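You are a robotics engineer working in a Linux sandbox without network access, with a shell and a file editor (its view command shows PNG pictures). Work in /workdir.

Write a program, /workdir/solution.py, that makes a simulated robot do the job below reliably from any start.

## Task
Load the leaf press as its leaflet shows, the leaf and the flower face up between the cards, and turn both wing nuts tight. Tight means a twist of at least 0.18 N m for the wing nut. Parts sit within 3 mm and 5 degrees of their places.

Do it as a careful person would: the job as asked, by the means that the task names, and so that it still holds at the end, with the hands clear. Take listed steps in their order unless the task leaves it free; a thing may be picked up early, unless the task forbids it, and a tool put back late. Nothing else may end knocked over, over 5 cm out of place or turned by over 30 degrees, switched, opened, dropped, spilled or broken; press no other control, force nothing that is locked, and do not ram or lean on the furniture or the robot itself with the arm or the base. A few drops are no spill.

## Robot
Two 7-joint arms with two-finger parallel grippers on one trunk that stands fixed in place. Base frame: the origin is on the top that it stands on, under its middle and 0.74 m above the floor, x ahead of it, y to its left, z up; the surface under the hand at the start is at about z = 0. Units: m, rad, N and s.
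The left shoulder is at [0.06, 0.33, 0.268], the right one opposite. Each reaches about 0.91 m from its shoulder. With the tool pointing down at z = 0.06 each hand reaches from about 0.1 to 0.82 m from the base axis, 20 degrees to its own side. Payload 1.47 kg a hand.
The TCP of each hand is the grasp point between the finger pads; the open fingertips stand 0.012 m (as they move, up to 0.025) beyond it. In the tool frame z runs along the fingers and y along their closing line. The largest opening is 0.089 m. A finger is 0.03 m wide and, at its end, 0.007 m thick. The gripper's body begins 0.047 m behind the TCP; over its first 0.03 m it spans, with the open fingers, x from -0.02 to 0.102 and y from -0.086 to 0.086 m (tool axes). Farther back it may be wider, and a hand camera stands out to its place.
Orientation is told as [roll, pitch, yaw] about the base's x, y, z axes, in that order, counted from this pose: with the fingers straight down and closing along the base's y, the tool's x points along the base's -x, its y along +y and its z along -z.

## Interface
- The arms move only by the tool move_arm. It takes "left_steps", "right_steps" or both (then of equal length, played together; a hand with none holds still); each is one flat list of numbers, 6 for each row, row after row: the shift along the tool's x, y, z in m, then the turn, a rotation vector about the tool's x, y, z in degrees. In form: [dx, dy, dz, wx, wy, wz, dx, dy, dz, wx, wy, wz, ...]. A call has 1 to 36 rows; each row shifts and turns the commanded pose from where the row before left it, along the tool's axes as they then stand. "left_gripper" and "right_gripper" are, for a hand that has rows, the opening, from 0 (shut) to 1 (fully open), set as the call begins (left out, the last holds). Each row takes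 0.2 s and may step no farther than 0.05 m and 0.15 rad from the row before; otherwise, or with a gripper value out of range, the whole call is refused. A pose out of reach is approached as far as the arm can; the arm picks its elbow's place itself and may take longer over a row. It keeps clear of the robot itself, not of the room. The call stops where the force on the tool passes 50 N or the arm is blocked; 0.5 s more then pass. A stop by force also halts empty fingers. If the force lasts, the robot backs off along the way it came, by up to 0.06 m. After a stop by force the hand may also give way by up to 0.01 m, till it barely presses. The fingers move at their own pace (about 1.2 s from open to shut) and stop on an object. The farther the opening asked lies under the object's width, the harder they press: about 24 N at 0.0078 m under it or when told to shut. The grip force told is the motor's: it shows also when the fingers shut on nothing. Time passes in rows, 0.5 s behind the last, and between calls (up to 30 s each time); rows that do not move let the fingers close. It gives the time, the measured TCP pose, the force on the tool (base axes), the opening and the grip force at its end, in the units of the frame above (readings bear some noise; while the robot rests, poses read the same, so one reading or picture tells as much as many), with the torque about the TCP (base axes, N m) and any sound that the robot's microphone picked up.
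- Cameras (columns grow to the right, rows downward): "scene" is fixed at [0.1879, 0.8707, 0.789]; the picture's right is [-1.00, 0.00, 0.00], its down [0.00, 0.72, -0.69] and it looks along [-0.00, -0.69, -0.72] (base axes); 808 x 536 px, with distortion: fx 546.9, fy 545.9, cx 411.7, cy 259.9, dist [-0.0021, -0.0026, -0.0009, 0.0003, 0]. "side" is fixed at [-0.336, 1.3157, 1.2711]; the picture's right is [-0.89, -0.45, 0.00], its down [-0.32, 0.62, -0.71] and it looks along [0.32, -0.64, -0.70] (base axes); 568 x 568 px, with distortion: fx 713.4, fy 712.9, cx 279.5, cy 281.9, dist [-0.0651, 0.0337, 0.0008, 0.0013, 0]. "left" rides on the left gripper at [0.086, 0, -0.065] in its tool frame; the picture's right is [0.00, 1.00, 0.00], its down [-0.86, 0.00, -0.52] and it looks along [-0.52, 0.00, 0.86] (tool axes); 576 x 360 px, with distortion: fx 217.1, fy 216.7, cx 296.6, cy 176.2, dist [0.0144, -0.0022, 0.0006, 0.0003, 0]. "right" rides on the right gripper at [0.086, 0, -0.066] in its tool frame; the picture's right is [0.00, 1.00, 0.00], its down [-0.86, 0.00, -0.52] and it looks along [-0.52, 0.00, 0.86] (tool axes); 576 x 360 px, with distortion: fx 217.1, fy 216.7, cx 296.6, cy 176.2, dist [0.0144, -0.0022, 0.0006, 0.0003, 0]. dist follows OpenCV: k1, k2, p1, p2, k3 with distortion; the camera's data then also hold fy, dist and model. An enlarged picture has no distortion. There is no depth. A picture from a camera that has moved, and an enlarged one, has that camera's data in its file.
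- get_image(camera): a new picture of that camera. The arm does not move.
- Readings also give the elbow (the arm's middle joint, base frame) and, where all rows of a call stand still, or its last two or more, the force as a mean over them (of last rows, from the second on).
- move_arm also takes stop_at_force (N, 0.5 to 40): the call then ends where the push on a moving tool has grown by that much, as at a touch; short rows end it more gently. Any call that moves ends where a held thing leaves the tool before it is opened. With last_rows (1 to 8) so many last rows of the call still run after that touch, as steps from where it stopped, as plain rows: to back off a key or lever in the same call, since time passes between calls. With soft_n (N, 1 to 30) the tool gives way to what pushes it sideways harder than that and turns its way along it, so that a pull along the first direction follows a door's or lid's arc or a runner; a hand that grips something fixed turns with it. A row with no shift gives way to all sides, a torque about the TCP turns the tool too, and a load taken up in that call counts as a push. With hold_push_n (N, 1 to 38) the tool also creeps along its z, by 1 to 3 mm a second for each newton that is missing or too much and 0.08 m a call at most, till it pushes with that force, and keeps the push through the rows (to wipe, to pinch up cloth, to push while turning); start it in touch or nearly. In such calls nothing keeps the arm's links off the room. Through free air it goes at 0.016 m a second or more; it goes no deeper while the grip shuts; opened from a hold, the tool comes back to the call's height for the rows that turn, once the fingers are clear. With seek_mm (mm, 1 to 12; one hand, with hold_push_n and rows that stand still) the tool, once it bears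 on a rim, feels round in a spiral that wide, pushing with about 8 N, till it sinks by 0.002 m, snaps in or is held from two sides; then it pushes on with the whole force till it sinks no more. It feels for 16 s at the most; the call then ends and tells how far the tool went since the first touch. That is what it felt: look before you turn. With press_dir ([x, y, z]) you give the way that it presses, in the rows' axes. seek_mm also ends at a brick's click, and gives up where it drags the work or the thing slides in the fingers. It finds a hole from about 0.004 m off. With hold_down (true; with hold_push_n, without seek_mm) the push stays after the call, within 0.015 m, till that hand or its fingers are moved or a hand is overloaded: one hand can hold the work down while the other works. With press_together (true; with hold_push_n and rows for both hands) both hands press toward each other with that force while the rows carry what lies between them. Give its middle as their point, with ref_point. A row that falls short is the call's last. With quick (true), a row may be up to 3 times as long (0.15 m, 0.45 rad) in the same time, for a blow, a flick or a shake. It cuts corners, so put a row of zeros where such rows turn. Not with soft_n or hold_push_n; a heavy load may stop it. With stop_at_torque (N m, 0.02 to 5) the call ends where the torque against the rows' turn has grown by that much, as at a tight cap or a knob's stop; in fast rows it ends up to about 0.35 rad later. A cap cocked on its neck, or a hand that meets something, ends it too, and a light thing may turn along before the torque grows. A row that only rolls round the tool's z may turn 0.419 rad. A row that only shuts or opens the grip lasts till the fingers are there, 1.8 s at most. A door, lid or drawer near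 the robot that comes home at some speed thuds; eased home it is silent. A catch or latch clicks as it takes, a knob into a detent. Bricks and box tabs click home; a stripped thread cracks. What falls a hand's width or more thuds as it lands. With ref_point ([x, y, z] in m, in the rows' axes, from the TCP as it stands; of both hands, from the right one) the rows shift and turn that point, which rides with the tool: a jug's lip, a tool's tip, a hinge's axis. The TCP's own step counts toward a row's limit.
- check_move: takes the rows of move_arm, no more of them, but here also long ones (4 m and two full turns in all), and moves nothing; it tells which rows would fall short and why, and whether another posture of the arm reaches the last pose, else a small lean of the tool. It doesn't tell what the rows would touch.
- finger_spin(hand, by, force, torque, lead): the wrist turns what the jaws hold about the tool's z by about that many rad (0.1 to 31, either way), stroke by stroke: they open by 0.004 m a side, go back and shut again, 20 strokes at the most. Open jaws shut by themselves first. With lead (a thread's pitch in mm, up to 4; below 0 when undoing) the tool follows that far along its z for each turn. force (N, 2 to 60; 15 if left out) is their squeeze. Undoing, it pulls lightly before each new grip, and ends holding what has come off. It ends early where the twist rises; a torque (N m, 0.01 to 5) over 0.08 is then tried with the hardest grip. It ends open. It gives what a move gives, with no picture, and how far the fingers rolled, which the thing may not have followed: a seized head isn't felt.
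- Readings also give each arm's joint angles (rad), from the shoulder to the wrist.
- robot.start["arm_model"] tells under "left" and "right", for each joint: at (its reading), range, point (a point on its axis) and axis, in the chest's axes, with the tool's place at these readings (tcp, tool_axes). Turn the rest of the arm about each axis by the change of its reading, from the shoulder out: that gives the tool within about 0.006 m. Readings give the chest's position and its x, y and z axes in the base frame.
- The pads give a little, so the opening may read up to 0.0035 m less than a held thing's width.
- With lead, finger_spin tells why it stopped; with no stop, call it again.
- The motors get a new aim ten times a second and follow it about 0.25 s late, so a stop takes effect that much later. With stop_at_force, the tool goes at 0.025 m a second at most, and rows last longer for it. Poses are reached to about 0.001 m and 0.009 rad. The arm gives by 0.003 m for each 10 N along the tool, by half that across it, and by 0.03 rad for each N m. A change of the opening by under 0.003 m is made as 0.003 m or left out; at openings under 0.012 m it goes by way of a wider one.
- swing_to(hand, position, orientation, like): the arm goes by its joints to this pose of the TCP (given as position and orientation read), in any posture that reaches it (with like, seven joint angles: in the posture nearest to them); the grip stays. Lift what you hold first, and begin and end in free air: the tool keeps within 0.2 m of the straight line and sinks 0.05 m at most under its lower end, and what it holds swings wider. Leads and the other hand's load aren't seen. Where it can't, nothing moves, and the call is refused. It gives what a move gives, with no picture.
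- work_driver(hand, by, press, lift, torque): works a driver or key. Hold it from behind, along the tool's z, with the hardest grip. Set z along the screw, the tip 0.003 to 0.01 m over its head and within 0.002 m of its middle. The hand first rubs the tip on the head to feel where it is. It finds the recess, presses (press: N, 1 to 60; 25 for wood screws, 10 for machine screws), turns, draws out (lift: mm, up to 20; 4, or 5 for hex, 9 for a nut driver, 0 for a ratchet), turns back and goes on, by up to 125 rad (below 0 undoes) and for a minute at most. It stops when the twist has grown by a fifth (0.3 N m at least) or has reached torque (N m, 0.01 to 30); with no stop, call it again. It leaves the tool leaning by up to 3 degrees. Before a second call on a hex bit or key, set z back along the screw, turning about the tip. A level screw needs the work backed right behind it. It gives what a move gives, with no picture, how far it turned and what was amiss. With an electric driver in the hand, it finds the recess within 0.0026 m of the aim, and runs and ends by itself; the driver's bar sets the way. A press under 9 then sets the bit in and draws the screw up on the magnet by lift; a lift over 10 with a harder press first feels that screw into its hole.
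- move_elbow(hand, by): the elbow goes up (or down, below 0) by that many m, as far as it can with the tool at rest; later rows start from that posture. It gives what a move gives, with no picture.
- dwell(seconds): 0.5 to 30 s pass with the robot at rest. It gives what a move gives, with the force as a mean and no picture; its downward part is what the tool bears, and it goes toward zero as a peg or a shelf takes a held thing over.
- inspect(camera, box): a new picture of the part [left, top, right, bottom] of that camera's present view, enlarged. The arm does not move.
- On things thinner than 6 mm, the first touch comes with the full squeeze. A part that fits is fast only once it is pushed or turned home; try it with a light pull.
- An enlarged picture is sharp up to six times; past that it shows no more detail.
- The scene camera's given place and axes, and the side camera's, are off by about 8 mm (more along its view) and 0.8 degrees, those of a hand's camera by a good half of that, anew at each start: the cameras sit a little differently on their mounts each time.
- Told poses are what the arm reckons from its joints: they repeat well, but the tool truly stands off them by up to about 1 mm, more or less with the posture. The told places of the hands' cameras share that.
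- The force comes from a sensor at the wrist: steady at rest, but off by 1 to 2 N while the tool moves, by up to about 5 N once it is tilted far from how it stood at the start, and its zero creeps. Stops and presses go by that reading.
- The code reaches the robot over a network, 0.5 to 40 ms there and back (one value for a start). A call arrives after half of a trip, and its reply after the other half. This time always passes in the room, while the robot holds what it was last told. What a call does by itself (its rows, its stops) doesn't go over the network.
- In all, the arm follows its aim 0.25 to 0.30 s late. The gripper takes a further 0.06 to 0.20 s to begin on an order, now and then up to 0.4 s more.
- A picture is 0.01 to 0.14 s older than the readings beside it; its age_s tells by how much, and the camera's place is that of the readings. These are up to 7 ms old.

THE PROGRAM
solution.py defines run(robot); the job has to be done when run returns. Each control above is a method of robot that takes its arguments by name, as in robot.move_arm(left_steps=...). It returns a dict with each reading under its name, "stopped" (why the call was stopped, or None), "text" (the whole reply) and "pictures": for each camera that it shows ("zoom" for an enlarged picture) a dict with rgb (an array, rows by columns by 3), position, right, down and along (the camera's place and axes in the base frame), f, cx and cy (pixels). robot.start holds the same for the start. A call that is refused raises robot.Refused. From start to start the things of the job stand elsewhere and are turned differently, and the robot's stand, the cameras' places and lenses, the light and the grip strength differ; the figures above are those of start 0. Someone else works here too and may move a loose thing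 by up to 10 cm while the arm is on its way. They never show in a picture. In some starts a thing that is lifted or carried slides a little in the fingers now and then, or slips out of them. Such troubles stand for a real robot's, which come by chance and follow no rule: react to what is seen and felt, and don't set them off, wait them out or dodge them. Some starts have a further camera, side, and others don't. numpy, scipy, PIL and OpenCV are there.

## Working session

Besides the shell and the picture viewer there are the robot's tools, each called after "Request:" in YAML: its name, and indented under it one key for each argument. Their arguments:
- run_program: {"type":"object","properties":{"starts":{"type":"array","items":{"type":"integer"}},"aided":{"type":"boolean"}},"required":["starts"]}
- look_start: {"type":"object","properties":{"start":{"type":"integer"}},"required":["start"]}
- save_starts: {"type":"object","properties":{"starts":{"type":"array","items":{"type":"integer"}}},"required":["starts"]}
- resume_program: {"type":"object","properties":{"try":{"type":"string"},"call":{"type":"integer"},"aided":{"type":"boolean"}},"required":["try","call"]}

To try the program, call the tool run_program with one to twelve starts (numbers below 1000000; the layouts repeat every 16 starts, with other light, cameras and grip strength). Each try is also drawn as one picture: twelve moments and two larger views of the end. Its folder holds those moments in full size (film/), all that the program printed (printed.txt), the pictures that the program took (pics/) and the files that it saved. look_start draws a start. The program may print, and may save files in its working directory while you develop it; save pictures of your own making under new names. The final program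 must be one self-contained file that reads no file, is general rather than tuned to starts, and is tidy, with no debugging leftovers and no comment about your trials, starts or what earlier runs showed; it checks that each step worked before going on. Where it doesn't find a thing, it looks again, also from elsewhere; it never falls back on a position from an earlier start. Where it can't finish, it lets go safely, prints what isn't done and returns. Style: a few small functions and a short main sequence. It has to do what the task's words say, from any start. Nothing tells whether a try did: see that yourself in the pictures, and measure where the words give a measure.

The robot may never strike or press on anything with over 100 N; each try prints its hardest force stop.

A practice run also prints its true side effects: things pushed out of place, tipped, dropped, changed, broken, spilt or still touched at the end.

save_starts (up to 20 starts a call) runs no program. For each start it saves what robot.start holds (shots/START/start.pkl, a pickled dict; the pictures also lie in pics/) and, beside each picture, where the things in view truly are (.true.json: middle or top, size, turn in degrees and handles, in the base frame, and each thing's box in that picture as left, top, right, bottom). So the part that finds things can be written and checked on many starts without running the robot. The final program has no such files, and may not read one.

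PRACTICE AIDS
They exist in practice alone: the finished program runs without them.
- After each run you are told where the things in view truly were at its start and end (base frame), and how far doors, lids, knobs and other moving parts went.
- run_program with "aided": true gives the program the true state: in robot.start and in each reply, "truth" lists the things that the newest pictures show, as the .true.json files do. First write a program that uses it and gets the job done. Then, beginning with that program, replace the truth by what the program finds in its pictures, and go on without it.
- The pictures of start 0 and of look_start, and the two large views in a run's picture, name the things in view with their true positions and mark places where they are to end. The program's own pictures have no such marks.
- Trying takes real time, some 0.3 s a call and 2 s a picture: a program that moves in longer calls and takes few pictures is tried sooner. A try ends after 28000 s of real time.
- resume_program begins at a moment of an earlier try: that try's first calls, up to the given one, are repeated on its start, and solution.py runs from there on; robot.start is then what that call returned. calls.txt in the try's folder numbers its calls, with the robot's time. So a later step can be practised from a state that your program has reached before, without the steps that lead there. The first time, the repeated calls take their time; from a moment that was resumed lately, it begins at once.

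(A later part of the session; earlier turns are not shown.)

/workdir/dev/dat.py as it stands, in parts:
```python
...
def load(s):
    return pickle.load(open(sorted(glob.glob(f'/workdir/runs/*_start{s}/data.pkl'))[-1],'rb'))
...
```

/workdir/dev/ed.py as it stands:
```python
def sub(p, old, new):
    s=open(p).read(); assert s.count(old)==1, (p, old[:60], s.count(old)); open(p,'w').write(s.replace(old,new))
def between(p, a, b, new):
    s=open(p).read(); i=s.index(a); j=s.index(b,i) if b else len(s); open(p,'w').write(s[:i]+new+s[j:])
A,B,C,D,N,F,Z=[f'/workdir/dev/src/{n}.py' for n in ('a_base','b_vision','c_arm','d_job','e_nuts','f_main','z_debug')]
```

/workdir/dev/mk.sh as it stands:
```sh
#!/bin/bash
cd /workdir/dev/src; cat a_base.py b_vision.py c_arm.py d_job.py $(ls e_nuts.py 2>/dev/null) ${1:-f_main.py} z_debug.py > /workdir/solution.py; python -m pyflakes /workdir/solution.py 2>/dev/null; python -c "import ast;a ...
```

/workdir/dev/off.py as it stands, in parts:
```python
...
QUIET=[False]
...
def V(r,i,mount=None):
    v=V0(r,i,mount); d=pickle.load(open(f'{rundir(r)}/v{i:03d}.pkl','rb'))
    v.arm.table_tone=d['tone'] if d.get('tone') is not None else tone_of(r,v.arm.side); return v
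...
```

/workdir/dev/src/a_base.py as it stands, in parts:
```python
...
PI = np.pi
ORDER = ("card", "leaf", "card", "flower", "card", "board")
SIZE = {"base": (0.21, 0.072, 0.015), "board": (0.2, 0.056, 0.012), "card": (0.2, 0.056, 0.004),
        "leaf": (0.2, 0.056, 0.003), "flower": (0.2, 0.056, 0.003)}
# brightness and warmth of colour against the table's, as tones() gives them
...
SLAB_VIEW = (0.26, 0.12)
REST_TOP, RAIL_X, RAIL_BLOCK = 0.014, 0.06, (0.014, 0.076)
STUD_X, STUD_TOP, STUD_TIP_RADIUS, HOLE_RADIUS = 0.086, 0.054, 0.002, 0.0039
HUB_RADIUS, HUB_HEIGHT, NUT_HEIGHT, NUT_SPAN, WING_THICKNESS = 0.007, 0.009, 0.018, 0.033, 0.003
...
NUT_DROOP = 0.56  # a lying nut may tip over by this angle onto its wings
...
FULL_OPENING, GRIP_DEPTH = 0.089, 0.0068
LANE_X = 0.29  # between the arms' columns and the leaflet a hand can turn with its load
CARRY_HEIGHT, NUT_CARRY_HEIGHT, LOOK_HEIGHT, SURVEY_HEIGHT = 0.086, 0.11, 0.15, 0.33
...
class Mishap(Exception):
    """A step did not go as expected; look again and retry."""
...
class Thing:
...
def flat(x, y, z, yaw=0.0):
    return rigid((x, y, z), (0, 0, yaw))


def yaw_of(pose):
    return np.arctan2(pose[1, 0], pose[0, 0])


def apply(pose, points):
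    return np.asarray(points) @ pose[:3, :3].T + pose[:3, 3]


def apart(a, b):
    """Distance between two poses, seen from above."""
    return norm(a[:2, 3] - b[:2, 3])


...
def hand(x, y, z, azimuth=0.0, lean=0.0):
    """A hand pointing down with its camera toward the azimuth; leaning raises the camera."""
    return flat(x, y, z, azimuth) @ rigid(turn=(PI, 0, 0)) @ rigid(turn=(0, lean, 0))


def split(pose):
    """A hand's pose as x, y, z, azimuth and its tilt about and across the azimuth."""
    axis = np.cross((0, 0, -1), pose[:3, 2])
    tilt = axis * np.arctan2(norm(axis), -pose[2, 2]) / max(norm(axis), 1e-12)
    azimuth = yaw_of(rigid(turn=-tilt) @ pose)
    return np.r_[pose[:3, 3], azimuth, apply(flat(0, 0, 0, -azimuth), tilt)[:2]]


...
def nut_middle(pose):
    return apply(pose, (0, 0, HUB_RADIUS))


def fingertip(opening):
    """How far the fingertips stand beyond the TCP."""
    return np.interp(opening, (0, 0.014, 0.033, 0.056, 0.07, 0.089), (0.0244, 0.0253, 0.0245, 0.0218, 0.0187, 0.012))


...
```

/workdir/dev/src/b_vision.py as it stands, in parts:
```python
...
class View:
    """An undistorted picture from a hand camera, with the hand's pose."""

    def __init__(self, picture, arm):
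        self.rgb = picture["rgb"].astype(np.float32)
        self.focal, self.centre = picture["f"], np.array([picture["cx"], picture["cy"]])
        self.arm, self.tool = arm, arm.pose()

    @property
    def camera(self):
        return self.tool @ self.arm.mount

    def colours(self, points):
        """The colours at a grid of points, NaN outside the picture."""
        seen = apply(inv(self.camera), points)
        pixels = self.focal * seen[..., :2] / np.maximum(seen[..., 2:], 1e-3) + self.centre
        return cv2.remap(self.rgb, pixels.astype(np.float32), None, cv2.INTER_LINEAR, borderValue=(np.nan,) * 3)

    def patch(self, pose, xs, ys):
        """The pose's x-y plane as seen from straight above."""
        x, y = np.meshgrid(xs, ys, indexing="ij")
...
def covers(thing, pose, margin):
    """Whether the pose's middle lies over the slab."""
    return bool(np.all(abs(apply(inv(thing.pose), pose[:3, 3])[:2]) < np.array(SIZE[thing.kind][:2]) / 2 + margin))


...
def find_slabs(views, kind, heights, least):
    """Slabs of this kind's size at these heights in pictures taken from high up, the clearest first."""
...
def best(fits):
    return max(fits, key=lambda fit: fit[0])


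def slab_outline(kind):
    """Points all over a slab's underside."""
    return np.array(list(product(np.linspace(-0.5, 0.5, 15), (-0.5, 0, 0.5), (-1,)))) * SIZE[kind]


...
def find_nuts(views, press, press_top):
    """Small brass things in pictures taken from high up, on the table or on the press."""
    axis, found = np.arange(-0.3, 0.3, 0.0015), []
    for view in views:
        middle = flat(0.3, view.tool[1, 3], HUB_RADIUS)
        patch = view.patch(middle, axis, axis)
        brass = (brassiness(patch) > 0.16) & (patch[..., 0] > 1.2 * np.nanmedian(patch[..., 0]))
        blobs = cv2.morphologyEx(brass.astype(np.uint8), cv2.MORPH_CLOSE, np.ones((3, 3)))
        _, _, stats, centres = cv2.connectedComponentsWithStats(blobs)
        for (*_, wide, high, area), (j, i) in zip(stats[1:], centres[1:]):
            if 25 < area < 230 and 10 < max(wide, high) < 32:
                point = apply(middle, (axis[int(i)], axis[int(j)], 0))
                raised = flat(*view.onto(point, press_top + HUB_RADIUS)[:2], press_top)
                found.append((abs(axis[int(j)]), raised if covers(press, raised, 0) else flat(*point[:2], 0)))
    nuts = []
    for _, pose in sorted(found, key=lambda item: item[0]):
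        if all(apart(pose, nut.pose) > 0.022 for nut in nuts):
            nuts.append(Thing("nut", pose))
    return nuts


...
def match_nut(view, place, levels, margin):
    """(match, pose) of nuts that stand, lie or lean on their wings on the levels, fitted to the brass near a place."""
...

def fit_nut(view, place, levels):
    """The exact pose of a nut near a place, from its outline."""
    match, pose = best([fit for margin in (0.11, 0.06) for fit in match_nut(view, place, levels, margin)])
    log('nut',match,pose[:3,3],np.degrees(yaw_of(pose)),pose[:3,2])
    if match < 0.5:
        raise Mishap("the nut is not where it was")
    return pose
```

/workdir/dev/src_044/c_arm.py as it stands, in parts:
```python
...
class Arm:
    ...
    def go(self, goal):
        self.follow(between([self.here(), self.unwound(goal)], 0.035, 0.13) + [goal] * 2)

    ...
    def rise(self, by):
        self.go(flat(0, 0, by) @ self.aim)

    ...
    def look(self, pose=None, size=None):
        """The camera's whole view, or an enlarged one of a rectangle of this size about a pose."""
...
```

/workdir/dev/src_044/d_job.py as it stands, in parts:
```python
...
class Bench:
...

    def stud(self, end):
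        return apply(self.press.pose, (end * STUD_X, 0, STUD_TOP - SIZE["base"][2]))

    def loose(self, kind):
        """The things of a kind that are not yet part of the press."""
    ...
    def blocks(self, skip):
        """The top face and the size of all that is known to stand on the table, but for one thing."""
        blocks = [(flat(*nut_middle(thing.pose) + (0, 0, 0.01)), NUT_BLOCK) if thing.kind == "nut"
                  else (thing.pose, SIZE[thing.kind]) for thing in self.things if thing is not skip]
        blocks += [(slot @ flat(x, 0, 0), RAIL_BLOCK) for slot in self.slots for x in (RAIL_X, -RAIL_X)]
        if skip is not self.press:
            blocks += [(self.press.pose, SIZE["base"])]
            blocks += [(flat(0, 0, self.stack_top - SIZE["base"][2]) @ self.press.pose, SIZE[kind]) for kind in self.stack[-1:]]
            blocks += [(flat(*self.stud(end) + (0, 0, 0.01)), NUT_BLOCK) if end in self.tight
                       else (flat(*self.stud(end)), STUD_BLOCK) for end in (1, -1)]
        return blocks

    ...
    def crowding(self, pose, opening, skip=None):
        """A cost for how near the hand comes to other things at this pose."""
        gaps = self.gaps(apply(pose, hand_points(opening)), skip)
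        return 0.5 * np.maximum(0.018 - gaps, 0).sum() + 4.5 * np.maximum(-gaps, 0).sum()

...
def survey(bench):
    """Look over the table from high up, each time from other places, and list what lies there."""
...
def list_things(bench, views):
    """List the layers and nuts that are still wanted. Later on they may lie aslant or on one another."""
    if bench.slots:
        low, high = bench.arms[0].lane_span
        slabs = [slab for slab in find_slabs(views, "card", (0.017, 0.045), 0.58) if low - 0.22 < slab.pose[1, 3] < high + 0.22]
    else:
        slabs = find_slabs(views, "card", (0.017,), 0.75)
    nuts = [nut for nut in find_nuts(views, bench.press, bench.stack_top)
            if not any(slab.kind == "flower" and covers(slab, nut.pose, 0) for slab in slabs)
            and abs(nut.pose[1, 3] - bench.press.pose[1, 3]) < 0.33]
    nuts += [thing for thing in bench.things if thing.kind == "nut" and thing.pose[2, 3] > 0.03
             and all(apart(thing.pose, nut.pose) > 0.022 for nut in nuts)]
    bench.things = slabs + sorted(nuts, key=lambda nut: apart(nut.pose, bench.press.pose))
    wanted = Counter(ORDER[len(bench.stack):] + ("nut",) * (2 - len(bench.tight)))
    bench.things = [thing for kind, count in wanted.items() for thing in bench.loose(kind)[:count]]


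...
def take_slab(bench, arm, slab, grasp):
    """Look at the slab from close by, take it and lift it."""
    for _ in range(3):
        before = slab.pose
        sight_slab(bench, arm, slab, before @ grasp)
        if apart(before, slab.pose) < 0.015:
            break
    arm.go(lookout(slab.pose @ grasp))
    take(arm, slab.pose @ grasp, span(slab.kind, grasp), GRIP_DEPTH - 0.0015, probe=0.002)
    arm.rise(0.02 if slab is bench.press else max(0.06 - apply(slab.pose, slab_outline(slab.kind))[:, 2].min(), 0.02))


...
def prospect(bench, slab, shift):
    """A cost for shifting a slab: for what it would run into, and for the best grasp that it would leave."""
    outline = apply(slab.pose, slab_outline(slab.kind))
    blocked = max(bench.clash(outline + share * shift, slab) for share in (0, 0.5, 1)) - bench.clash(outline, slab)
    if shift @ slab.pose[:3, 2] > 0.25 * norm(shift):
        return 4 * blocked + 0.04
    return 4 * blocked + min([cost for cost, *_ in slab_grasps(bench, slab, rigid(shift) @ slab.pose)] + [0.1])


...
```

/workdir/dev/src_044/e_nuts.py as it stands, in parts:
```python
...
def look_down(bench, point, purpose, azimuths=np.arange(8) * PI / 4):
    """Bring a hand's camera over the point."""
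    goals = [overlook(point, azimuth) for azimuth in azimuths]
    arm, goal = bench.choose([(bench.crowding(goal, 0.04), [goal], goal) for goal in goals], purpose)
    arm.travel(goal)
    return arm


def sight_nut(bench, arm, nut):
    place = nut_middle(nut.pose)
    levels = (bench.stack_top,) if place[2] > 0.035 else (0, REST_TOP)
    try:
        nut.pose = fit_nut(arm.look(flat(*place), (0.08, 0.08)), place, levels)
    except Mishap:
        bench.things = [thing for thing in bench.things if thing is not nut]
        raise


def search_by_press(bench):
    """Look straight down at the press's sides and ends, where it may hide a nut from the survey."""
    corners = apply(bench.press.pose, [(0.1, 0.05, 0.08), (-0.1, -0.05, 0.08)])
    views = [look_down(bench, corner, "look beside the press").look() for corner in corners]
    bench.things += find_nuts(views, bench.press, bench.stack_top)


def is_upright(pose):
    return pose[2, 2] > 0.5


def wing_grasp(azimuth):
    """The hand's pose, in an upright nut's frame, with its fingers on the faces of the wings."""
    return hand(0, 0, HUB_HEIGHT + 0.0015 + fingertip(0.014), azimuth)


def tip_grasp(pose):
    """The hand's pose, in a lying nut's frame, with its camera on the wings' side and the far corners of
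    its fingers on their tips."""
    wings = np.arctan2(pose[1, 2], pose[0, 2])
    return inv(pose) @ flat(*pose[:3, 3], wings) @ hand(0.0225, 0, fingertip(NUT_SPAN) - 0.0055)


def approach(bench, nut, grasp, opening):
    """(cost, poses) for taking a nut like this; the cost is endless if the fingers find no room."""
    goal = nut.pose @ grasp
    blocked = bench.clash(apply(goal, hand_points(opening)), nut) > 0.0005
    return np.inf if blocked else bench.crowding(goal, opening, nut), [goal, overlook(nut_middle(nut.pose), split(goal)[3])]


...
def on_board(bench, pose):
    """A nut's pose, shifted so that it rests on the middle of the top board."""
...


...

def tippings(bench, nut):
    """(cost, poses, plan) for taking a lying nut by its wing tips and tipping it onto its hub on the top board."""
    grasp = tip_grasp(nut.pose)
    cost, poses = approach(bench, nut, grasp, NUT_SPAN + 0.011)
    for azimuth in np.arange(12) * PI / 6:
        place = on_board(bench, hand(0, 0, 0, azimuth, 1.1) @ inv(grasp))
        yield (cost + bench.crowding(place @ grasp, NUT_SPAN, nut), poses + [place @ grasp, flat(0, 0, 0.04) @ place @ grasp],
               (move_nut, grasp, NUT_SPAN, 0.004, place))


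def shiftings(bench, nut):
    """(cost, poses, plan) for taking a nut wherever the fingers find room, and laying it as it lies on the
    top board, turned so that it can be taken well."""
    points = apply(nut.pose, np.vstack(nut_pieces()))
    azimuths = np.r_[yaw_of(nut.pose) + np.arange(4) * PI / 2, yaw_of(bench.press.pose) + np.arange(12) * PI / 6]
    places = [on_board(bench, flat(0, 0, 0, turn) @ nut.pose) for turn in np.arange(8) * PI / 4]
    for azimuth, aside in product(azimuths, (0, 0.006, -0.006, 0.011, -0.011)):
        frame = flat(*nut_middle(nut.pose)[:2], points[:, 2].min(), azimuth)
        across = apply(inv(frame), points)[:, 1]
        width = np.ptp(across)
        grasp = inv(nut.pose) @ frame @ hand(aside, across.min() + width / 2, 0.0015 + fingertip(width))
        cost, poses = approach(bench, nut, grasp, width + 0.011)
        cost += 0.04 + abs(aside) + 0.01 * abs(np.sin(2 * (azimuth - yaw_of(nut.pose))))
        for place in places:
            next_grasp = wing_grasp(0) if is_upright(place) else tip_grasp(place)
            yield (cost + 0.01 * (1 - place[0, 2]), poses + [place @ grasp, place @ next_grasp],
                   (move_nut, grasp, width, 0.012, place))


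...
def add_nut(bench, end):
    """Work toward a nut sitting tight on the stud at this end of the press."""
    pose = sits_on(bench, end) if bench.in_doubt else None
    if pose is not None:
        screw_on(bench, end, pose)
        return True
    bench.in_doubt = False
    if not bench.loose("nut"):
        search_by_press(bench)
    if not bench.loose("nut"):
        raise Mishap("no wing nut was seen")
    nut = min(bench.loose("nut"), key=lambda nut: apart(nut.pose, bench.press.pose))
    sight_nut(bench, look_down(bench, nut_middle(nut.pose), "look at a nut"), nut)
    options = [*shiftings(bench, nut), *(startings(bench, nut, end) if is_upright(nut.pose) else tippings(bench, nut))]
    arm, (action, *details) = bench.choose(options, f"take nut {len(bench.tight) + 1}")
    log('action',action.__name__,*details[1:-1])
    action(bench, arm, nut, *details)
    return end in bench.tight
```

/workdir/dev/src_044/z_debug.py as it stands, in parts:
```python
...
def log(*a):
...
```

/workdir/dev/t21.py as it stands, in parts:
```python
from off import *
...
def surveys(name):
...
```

```bash
cd /workdir/dev; for r in 043_start107 042_start91 038_start75 012_start27 008_start11; do echo == $r; awk '/^DONE (L5|layer 5)/{on=1} /^DONE (L6|layer 6)/{on=0} on' /workdir/runs/$r/log.txt 2>/dev/null| grep -vE '^(pic|stud|hole)' | cut -c1-170 | head -30; done; cat off.py
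```

```text
== 043_start107
== 042_start91
DONE L5 491.8 313
choose look at the board left 0.005649 [ 0.2275  0.3723  0.145  -0.1047 -0.     -0.    ] 1
lying board 0.9777 [0.2345 0.3718 0.0259] 175.1 [0.2028 0.49  ] err(0 -0 -0) tilt 0
choose take layer 6 left 0.00546 [ 0.2345  0.372   0.0409 -0.0847 -0.0086  0.0035] 4
action load_slab
press 0.8839 [ 0.1962 -0.0773] -68.86 0.1206
lying board 0.9821 [0.2344 0.3718 0.0261] 175.2 [0.0994 0.1379] err(0 -0 0) tilt 0
took 0.0561 0.056 16.4 0 0.004657 [-0.2 0.5 -0.2]
 * 541.3 left [ 0.2344  0.3717  0.0862 -0.0816  0.      0.    ] [-0.6 0.9 -0.1] elb 0.333 stopped in row 4 (left hand): the held thing left the tool; the commanded pose i
MISHAP L6 the left arm stopped short: stopped in row 4 (left hand): the held thing left the tool; the commanded pose is now the measured one
 * 542.6 left [ 0.2345  0.371   0.1503 -0.0816  0.      0.    ] [-0.4 0.6 0.1] elb 0.3271  []
survey board 0.92(230,369,176) nut 0.00(333,-88,0) nut 0.00(319,-143,0) base 0.00(197,-77,-69)
choose look at the board left 0.01147 [ 0.23    0.3696  0.145  -0.0524 -0.     -0.    ] 1
lying board 0.9821 [0.2349 0.372  0.0261] 177.7 [0.01   0.3874] err(-0 -0 0) tilt 0
choose take layer 6 left 0.009361 [ 0.2349  0.3721  0.0411 -0.04   -0.0068  0.0002] 4
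action load_slab
press 0.8929 [ 0.1963 -0.077 ] -68.87 0.225
lying board 0.9821 [0.2353 0.372  0.0265] 177.7 [0.0559 0.1748] err(0 -0 0) tilt 0
took 0.0561 0.056 17.3 0 0.004657 [-0.8 0.4 0.3]
in hand 0.6957 [-0.0235 -2.6593  2.6792] [  -0.2206  146.3372 -105.3   ]
 * 671.3 left [ 0.1971 -0.0843  0.0874 -1.1306  0.      0.085 ] [-0.7 0.4 -1] elb 0.4141  [left hand out of reach, approached as far as the arm can: row 2 (row 2: joint 1
MISHAP L6 the left arm stopped short: out of reach
 * 675.8 left [ 0.2407  0.3718  0.0846 -0.0526 -0.007   0.002 ] [-0.5 0.5 -1] elb 0.2841  []
 * 676.9 left [ 0.2366  0.3719  0.0707 -0.0526 -0.007  -0.    ] [-0.5 0.5 -0.8] elb 0.2839  []
 * 680 left [ 0.2366  0.3718  0.0558 -0.0506 -0.012   0.005 ] [-0.6 0.6 -0.9] elb 0.2879 stopped in row 13 (left hand): the force on the tool changed by as much as was as
 * 681.1 left [ 0.2366  0.3718  0.0558 -0.0506 -0.012   0.005 ] [-0.7 0.6 -0.1] elb 0.2879  []
 * 682.5 left [ 0.237   0.3714  0.0964 -0.0526 -0.01    0.004 ] [-0.6 0.6 -0.1] elb 0.2819  []
survey board 0.95(235,367,176) nut 0.00(319,-143,0) nut 0.00(334,-86,0) base 0.00(160,-88,-51)
choose check layer 6 left 0.00309 [ 0.16   -0.0881  0.15   -0.8901 -0.     -0.    ] 1
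press 0.8661 [ 0.16   -0.0854] -50.01 -0.0154
== 038_start75
DONE L5 1275 1263
choose look at the board left 0.005527 [ 0.2325  0.3705  0.145  -0.1047 -0.     -0.    ]
lying board 0.9866 [0.2351 0.3722 0.0263] 175 [ 0.0014 -0.0284] err(1 0 0) tilt 0
choose take layer 6 left 0.005444 [ 0.2351  0.3722  0.0413 -0.0865  0.0005  0.    ]
action load_slab
press 0.8839 [ 0.1939 -0.0788] -69.84 -0.03444
lying board 0.9777 [0.2349 0.3722 0.0265] 175.1 [ 0.0045 -0.179 ] err(1 0 1) tilt 0
took 0.056 0.056 18 0 0.004657 [0.8 0.3 -0.2]
DROPPED 1331 [ 0.1934 -0.0786  0.0872 -1.2236 -0.     -0.003 ]
MISHAP L6 test drop
survey board 0.95(270,-78,-69) nut 0.00(331,-88,0) nut 0.00(355,-129,0) base 0.00(190,-77,-72)
choose look at the board left 0.003009 [ 0.27   -0.0789  0.145  -1.2043 -0.     -0.    ]
lying board 1 [ 0.2673 -0.0793  0.0126] -69.62 [0.1406 0.2407] err(-1 -1 1) tilt 0
choose take layer 6 left 0.05263 [ 0.3005 -0.1689  0.0271 -1.2145  0.0042  0.2575]
action restage
choose shift the board left 0.05509 [ 0.3005 -0.1689  0.0271 -1.2145  0.0042  0.2575]
grasp 0.0956 7.017e-15
lying board 1 [ 0.2664 -0.0796  0.0123] -69.6 [0.0783 0.0529] err(-2 -2 0) tilt 0
 * 1440 left [ 0.3002 -0.1701  0.0313 -1.2116 -0.      0.257 ] [0.4 0.4 1.2] elb 0.4528 stopped in row 24 (left hand): the force on the tool changed by as much as was ask
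took 0.0552 0.056 17.3 0.009417 0.004657 [0.4 -0.9 3.1]
 * 1448 left [ 0.2898  0.0539  0.0864 -0.2701 -0.0039  0.257 ] [1 0.1 0.3] elb 0.559 stopped in row 11 (left hand): the held thing left the tool; the commanded pose is no
MISHAP L6 the left arm stopped short: stopped in row 11 (left hand): the held thing left the tool; the commanded pose is now the measured one
survey board 0.94(222,50,149) nut 0.00(330,-86,0) nut 0.00(355,-128,0) base 0.00(190,-77,-72)
choose look at the board right 0.003029 [ 0.2225  0.0504  0.145   2.618  -0.      0.    ]
lying board 1 [0.2163 0.0505 0.0124] 148.5 [-0.0829  0.5251] err(-1 -2 0) tilt 0
choose take layer 6 right 0.02108 [ 0.2803  0.0115  0.0275 -0.549  -0.0092 -0.0014]
action restage
choose shift the board right 0.02701 [ 0.2803  0.0115  0.0275 -0.549  -0.0092 -0.0014]
grasp -0.075 7.017e-15
lying board 1 [0.2158 0.0515 0.0123] 148.5 [-0.0899  0.178 ] err(-1 -1 0) tilt 0
== 012_start27
== 008_start11
import sys,glob,pickle,types,numpy as np,cv2
sys.path.insert(0,'/workdir/dev')
src=''.join(open(f'/workdir/dev/src/{n}.py').read() for n in ('a_base','b_vision','c_arm','d_job'))
try: src+=open('/workdir/dev/src/e_nuts.py').read()
except FileNotFoundError: pass
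np.set_printoptions(precision=4,suppress=True,linewidth=200)
def fmt(a):
    if isinstance(a,(float,np.floating)): return '%.4g'%a
    if isinstance(a,(list,tuple)): return '['+' '.join(fmt(x) for x in a)+']'
    return str(a)
QUIET=[False]
def log(*a):
    if not QUIET[0]: print(' '.join(fmt(x) for x in a))
exec(compile(src,'src','exec'))
from dat import grid
def rundir(r): 
    return sorted(glob.glob(f'/workdir/runs/*_start{r}' if isinstance(r,int) else f'/workdir/runs/{r}*'))[-1]
def mkview(d,mount=None):
    v=View.__new__(View); v.rgb=d['rgb'].astype(np.float32); v.focal=d['f']; v.centre=np.array(d['c']); v.tool=d['tool']
    v.arm=types.SimpleNamespace(mount=d['mount'] if mount is None else mount,side=d['side']); v.truth=d.get('truth',[]); return v
z=open('/workdir/dev/src/z_debug.py').read(); exec(z[z.index('def VERSUS'):z.index('def keep')])
import functools
def V0(r,i,mount=None):
    return mkview(pickle.load(open(f'{rundir(r)}/v{i:03d}.pkl','rb')),mount)
@functools.lru_cache(None)
def tone_of(r,side):
    return table_tone([V0(r,i+3*(side=='right')) for i in range(3)])
def V(r,i,mount=None):
    v=V0(r,i,mount); d=pickle.load(open(f'{rundir(r)}/v{i:03d}.pkl','rb'))
    v.arm.table_tone=d['tone'] if d.get('tone') is not None else tone_of(r,v.arm.side); return v
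def pix(v,pts):
    s=apply(inv(v.camera),pts); return v.focal*s[...,:2]/s[...,2:]+v.centre
def draw(v,pose,size,im=None,col=(255,0,0)):
    im=v.rgb.astype(np.uint8).copy() if im is None else im
    p=pix(v,apply(pose,[(a*size[0]/2,b*size[1]/2,0) for a,b in((1,1),(1,-1),(-1,-1),(-1,1))]))
    cv2.polylines(im,[np.round(p*16).astype(np.int32)],True,col,1,cv2.LINE_AA,4); return im
MOUNTS=pickle.load(open('/workdir/dev/mounts.pkl','rb'))
def oldview(p,s,cal=True):
    m=inv(p['tool'])@camera_pose(p)
    return mkview(dict(rgb=p['rgb'],f=p['f'],c=(p['cx'],p['cy']),tool=p['tool'],mount=m@MOUNTS[s,p['side']] if cal else m,side=p['side']))
def truths(d):
    seen={}
    for k,l in d.items():
        for p in (sum(l,[]) if k=='cal' else l):
            for t in p['truth']: seen[t['name'],round(t['centre'][0],2),round(t['centre'][1],2)]=t
    return list(seen.values())
NAMES={'press base':'base','corrugated card':'card','leaf blotter':'leaf','flower blotter':'flower','top board':'board','wing nut':'nut'}
if __name__=='__main__':
    r=sys.argv[1]; r=int(r) if r.isdigit() and (len(r)!=3 or r[0]!='0') else r
    ids=[]
    for a in sys.argv[3:]:
        lo,_,hi=a.partition('-'); ids+=range(int(lo),int(hi or lo)+1)
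    cols=int(sys.argv[2]); grid([V(r,i).rgb for i in ids],cols,min(1500//cols,760),labels=ids)
```

```bash
cd /workdir/dev; cp -r src src_045; cat t29.py; cat t30.py; cat > e1.py <<'EOF'
from ed import *
sub(A,'''        "leaf": (0.2, 0.056, 0.003), "flower": (0.2, 0.056, 0.003)}''','''        "leaf": (0.2, 0.056, 0.003), "flower": (0.2, 0.056, 0.003), "rail": (0.014, 0.076, 0.014)}''')
sub(A,'''REST_TOP, RAIL_X, RAIL_BLOCK = 0.014, 0.06, (0.014, 0.076)''','''REST_TOP, RAIL_X = 0.014, 0.06''')
sub(A,'''LANE_X = 0.29 ''','''COLUMN_BERTH = 0.1  # a load keeps this far from the axis of an arm's column
LANE_X = 0.29 ''')
sub(B,'''if 25 < area < 230 and 10 < max(wide, high) < 32:''','''if 25 < area < 400 and 10 < max(wide, high) < 50:''')
between(B,'def fit_nut(',None,'''def fit_nut(view, place, levels):
    """The exact pose of a nut near a place, from its outline; None if there is none."""
    match, pose = best([fit for margin in (0.11, 0.06) for fit in match_nut(view, place, levels, margin)])
    log('nut',match,pose[:3,3],np.degrees(yaw_of(pose)),pose[:3,2])
    return pose if match > 0.62 else None


''')
sub(D,'''    def stud(self, end):''','''    @property
    def rails(self):
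        return [Thing("rail", slot @ flat(x, 0, 0)) for slot in self.slots for x in (RAIL_X, -RAIL_X)]

    def stud(self, end):''')
sub(D,'''for thing in self.things if thing is not skip]
        blocks += [(slot @ flat(x, 0, 0), RAIL_BLOCK) for slot in self.slots for x in (RAIL_X, -RAIL_X)]
''','''for thing in self.things + self.rails if thing is not skip]
''')
sub(D,'''    bench.things = slabs + sorted(nuts, key=lambda nut: apart(nut.pose, bench.press.pose))
    wanted = Counter(ORDER[len(bench.stack):] + ("nut",) * (2 - len(bench.tight)))
    bench.things = [thing for kind, count in wanted.items() for thing in bench.loose(kind)[:count]]
''','''    bench.things = slabs + nuts
    wanted = Counter(ORDER[len(bench.stack):])
    bench.things = [slab for kind, count in wanted.items() for slab in bench.loose(kind)[:count]] + bench.loose("nut")
''')
sub(D,'''    arm.rise(0.02 if slab is bench.press else max(0.06 - apply(slab.pose, slab_outline(slab.kind))[:, 2].min(), 0.02))
''','''    outline = apply(slab.pose, slab_outline(slab.kind))
    off_column = min((point[:2] - other.foot for point in outline for other in bench.arms), key=norm)
    arm.go(flat(*off_column * max(COLUMN_BERTH / norm(off_column) - 1, 0), 0.01) @ arm.aim)
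    arm.rise(0.01 if slab is bench.press else max(0.05 - outline[:, 2].min(), 0.01))
''')
sub(D,'''    """Look at the slab from close by, take it and lift it."""''','''    """Look at the slab from close by, take it and lift it, away from a column that it may lie beside."""''')
between(N,'def sight_nut(','def is_upright','''def sight_nut(bench, arm, nut):
    """Measure a nut's pose from where the hand stands. If it is not there, strike it off the list and say so."""
    place = nut_middle(nut.pose)
    on_rail = any(covers(rail, flat(*place), 0.005) for rail in bench.rails)
    levels = (bench.stack_top,) if place[2] > 0.035 else (0, REST_TOP) if on_rail else (0,)
    pose = fit_nut(arm.look(flat(*place), (0.08, 0.08)), place, levels)
    if pose is None:
        bench.things = [thing for thing in bench.things if thing is not nut]
        return False
    nut.pose = pose
    return True


def search_by_press(bench):
    """Look straight down at the press's sides and ends, where it may hide a nut from the survey."""
    corners = apply(bench.press.pose, [(0.1, 0.05, 0.08), (-0.1, -0.05, 0.08)])
    views = [look_down(bench, corner, "look beside the press").look() for corner in corners]
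    bench.things += find_nuts(views, bench.press, bench.stack_top)


def nearest_nut(bench):
    """The loose nut that is nearest to the press, measured from close by."""
    for searching in (False, True):
        if searching:
            search_by_press(bench)
        for nut in sorted(bench.loose("nut"), key=lambda nut: apart(nut.pose, bench.press.pose)):
            if sight_nut(bench, look_down(bench, nut_middle(nut.pose), "look at a nut"), nut) and nut in bench.loose("nut"):
                return nut
    raise Mishap("no wing nut was seen")


''')
sub(N,'''    return inv(pose) @ flat(*pose[:3, 3], wings) @ hand(0.0225, 0, fingertip(NUT_SPAN) - 0.0055)''','''    return inv(pose) @ flat(*nut_middle(pose), wings) @ hand(0.0155, 0, fingertip(NUT_SPAN) - 0.0055)''')
sub(N,'''    sight_nut(bench, arm, nut)
    if before[:3, 2] @ nut.pose[:3, 2] < 0.9:
        raise Mishap("the nut lies otherwise than before")''','''    if not sight_nut(bench, arm, nut) or before[:3, 2] @ nut.pose[:3, 2] < 0.9:
        raise Mishap("the nut does not lie as it did")''')
between(N,'def tippings(','def shiftings','''def tippings(bench, nut):
    """(cost, poses, plan) for taking a lying nut by its wing tips and tipping it on the top board:
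    onto its hub, or only as far as level if it leans on its wings."""
    grasp, droops = tip_grasp(nut.pose), nut.pose[2, 2] < -0.25
    cost, poses = approach(bench, nut, grasp, NUT_SPAN + 0.011)
    for azimuth in np.arange(12) * PI / 6:
        place = on_board(bench, hand(0, 0, 0, azimuth, NUT_DROOP if droops else 1.1) @ inv(grasp))
        later = place @ tip_grasp(place) if droops else flat(0, 0, 0.04) @ place @ grasp
        yield (cost + bench.crowding(place @ grasp, NUT_SPAN, nut), poses + [place @ grasp, later],
               (move_nut, grasp, NUT_SPAN, 0.004, place))


''')
sub(N,'''    try:
        sight_nut(bench, arm, nut)
    except Mishap:
        return None
''','''    if not sight_nut(bench, arm, nut):
        return None
''')
sub(N,'''    if not bench.loose("nut"):
        search_by_press(bench)
    if not bench.loose("nut"):
        raise Mishap("no wing nut was seen")
    nut = min(bench.loose("nut"), key=lambda nut: apart(nut.pose, bench.press.pose))
    sight_nut(bench, look_down(bench, nut_middle(nut.pose), "look at a nut"), nut)
''','''    nut = nearest_nut(bench)
''')
EOF
python e1.py && ./mk.sh && python t30.py | tail -20
```

```text
import off
from off import *
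import time,types
QUIET[0]=True
new=brassiness
def old(patch):
    yellow = (patch[..., 1] - patch[..., 2]) / (patch[..., 1] + patch[..., 2] + 20)
    return np.nan_to_num(yellow - np.nanmedian(yellow))
from t21 import surveys
for d in sorted(glob.glob('/workdir/runs/0[34][02]_start*')):
    r=d.split('/')[-1]
    try: cp=pickle.load(open(d+'/cp_0_0.pkl','rb'))
    except: continue
    M={a['side']:a['mount'] for a in cp['arms']}
    S=list(surveys(r)); 
    for ids in S[:1]+(S[1:7] if r>'041' else []):
        views=[V(r,i) for i in ids]
        for v in views: v.arm.mount=M[v.arm.side]
        res=[]
        for f in (old,new):
            off.brassiness=f
            res.append(sorted((int(n.pose[0,3]*100),int(n.pose[1,3]*100)) for n in find_nuts(views,Thing('base',cp['press']),0.045) if abs(n.pose[1,3]-cp['press'][1,3])<0.33))
        if len(res[0])!=len(res[1]): print(r,ids[0],*res)
from off import *
import time
def fake(path):
    d=pickle.load(open(path,'rb')); b=Bench.__new__(Bench); b.__dict__.update(d); b.things=[Thing(*t) for t in d['things']]; b.press=Thing('base',d['press']); b.arms=[]
    b.tried=Counter()
    for s in d['arms']:
        a=Arm.__new__(Arm); a.__dict__.update(s); a.reaches=lambda p:True; a.park=lambda:None; b.arms.append(a)
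    return b
if __name__=='__main__':
  for r,i,pl in (('042_start88',86,(0.288,-0.043,0.007)),('042_start89',80,(0.342,0.068,0.007)),('042_start91',114,(0.252,-0.121,0.007)),('042_start92',74,(0.28,-0.136,0.007)),('042_start92',82,(0.354,-0.297,0.007)),('042_start92',84,(0.192,-0.146,0.052)),('042_start92',100,(0.18,-0.13,0.052)),('042_start89',71,(0.405,0.07,0.007))):
    b=fake(rundir(r)+'/cp_6_0.pkl'); nut=Thing('nut',fit_nut(V(r,i),np.array(pl),(0,) if pl[2]<0.03 else (0.045,))); b.things=[nut]
    t=time.time(); options=[*shiftings(b,nut),*(startings(b,nut,1) if is_upright(nut.pose) else tippings(b,nut))]
    arm,(action,*d)=b.choose(options,'x'); print('   ',action.__name__,d[1:3],len(options),sum(o[0]<np.inf for o in options),d[-1][:3,2:].T.ravel() if action is move_nut else '',round(time.time()-t,1))
choose x left 0.04837 [ 0.3434  0.067   0.0266 -0.3468 -0.      0.    ] 4
    move_nut [np.float64(0.01780000000000001), 0.012] 652 384 [ 0.9405 -0.3399  0.      0.22    0.1492  0.051 ] 0.5
nut 0.8329 [ 0.2597 -0.1248  0.007 ] -140.5 [-0.6355  0.7721  0.    ]
choose x left 0.05958 [ 0.2587 -0.1141  0.0266 -2.453  -0.      0.    ] 4
    move_nut [np.float64(0.017799999999999983), 0.012] 652 128 [ 0.9953 -0.0966  0.      0.1402 -0.0764  0.051 ] 0.4
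nut 0.7521 [ 0.2889 -0.1369  0.0107] -89.98 [-0.8473 -0.0003 -0.5312]
choose x left 0.07571 [ 0.2835 -0.1305  0.0264 -2.0136 -0.     -0.    ] 4
    move_nut [np.float64(0.024272014360466276), 0.012] 652 32 [ 0.8473  0.0003 -0.5312  0.1881 -0.1481  0.0547] 0.4
nut 0.8903 [ 0.3622 -0.2979  0.007 ] -95.23 [-0.9958  0.0912  0.    ]
choose x right 0.04987 [ 0.3533 -0.2971  0.0266 -1.6621 -0.      0.    ] 4
    move_nut [np.float64(0.017800000000000094), 0.012] 652 652 [ 0.9958 -0.0912  0.      0.1871 -0.1474  0.051 ] 0.5
nut 0.8119 [ 0.1929 -0.146   0.052 ] -29.38 [-0.4907 -0.8713  0.    ]
choose x left 0.02153 [ 0.1819 -0.1656  0.071  -2.0837 -0.      0.    ] 4
    move_nut [0.033, 0.004] 652 652 [-0.     -0.4536  0.8912  0.1941 -0.1449  0.0472] 0.5
nut 0.8518 [ 0.1809 -0.1321  0.045 ] 93.91 [0. 0. 1.]
choose x left 0.01132 [ 0.1809 -0.1321  0.0808 -1.5026 -0.     -0.    ] 8
    fit_on [1, np.float64(0.39269908169872414)] 672 672  0.7
nut 0.8455 [0.4057 0.0701 0.    ] 98.65 [0. 0. 1.]
choose x left 0.00666 [ 0.4057  0.0701  0.0358 -1.4198 -0.      0.    ] 8
    fit_on [1, np.float64(0.7853981633974483)] 672 672  0.7
```

```bash
cd /workdir/dev; cat > t32.py <<'EOF'
from off import *
QUIET[0]=True
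from t21 import surveys
for d in sorted(glob.glob('/workdir/runs/0[34][0-4]_start*')):
    r=d.split('/')[-1]
    try: cp=pickle.load(open(d+'/cp_0_0.pkl','rb'))
    except: continue
    M={a['side']:a['mount'] for a in cp['arms']}
    S=list(surveys(r)); 
    for ids in S[:1]+(S[1:5] if r>'041' else []):
        views=[V(r,i) for i in ids]
        for v in views: v.arm.mount=M[v.arm.side]
        T={(round(t['centre'][0],2),round(t['centre'][1],2)) for v in views for t in v.truth if t['name']=='wing nut'}
        F=[Thing(*t) for t in cp['things'] if t[0]=='flower'] if ids is S[0] else []
        res=sorted((round(n.pose[0,3],2),round(n.pose[1,3],2)) for n in find_nuts(views,Thing('base',cp['press']),0.045) if abs(n.pose[1,3]-cp['press'][1,3])<0.33 and not any(covers(f,n.pose,0) for f in F))
        if len(res)!=2: print(r,ids[0],np.array(res).tolist(),T)
EOF
time python t32.py
```

```text
031_start70 0 [[0.16, -0.22], [0.36, -0.03], [0.43, 0.1]] set()
042_start92 76 [[0.35, -0.3]] {(0.28, -0.14), (0.35, -0.3)}
043_start107 0 [[0.19, -0.36], [0.32, -0.15], [0.33, -0.09]] {(0.32, -0.14), (0.33, -0.09)}
043_start107 21 [[0.2, -0.36], [0.25, 0.08], [0.32, -0.14], [0.33, -0.09]] {(0.32, -0.14), (0.33, -0.09)}
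043_start107 41 [[0.19, -0.36], [0.36, -0.08], [0.37, -0.12]] {(0.36, -0.08), (0.37, -0.12)}
043_start107 53 [[0.19, -0.36], [0.36, -0.08], [0.37, -0.12]] {(0.36, -0.08), (0.37, -0.12)}
043_start107 63 [[0.19, -0.36], [0.25, 0.08], [0.36, -0.12], [0.36, -0.08]] {(0.36, -0.08), (0.37, -0.12)}
044_start107 0 [[0.19, -0.36], [0.32, -0.14], [0.33, -0.09]] {(0.32, -0.14), (0.33, -0.09)}
044_start107 28 [[0.18, -0.04], [0.19, -0.08], [0.25, 0.09], [0.32, -0.14], [0.33, -0.09]] {(0.32, -0.14), (0.33, -0.09)}
044_start107 44 [[0.23, 0.12], [0.32, -0.14], [0.33, -0.09]] {(0.32, -0.14), (0.33, -0.09)}
044_start107 112 [[0.32, -0.14]] {(0.32, -0.02), (0.32, -0.14)}
044_start93 66 [[0.4, -0.03]] {(0.28, -0.12), (0.4, -0.03)}
044_start93 76 [[0.17, -0.14]] {(0.17, -0.14), (0.28, -0.12)}
044_start94 76 [[0.37, 0.01]] {(0.38, 0.0), (0.36, 0.02)}
044_start94 83 [[0.37, 0.01]] {(0.38, 0.0), (0.36, 0.02)}
044_start94 90 [[0.37, 0.01]] {(0.38, 0.0), (0.36, 0.02)}
real	0m6.368s
user	0m5.631s
sys	0m0.654s
```

```bash
cd /workdir/dev; cat > e2.py <<'EOF'
from ed import *
between(D,'def list_things(','def calibrate','''def list_things(bench, views):
    """List the layers and nuts that are still wanted. Later on the layers may lie aslant or on one another."""
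    wanted, slabs = Counter(ORDER[len(bench.stack):]), []
    if not bench.slots:
        slabs = find_slabs(views, "card", (0.017,), 0.75)
    elif wanted:
        low, high = bench.arms[0].lane_span
        slabs = [slab for slab in find_slabs(views, "card", (0.017, 0.045), 0.58) if low - 0.22 < slab.pose[1, 3] < high + 0.22]
    nuts = [nut for nut in find_nuts(views, bench.press, bench.stack_top)
            if abs(nut.pose[1, 3] - bench.press.pose[1, 3]) < 0.33 and not any(covers(slab, nut.pose, 0.005) for slab in slabs)]
    nuts += [thing for thing in bench.things if thing.kind == "nut" and thing.pose[2, 3] > 0.03 and not wanted
             and all(apart(thing.pose, nut.pose) > 0.022 for nut in nuts)]
    bench.things = slabs + nuts
    bench.things = [slab for kind, count in wanted.items() for slab in bench.loose(kind)[:count]] + bench.loose("nut")


''')
EOF
python e2.py; ./mk.sh; python - <<'EOF'
from off import *
cp=pickle.load(open('/workdir/runs/044_start107/cp_0_0.pkl','rb'))
print([(k,p[:2,3].round(3)) for k,p in cp['things']])
EOF
```

```text
[('card', array([ 0.24 , -0.267])), ('card', array([0.238, 0.27 ])), ('card', array([0.223, 0.185])), ('leaf', array([ 0.25 , -0.355])), ('flower', array([0.21, 0.1 ])), ('board', array([0.23 , 0.373])), ('nut', array([ 0.332, -0.087])), ('nut', array([ 0.318, -0.144]))]
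```

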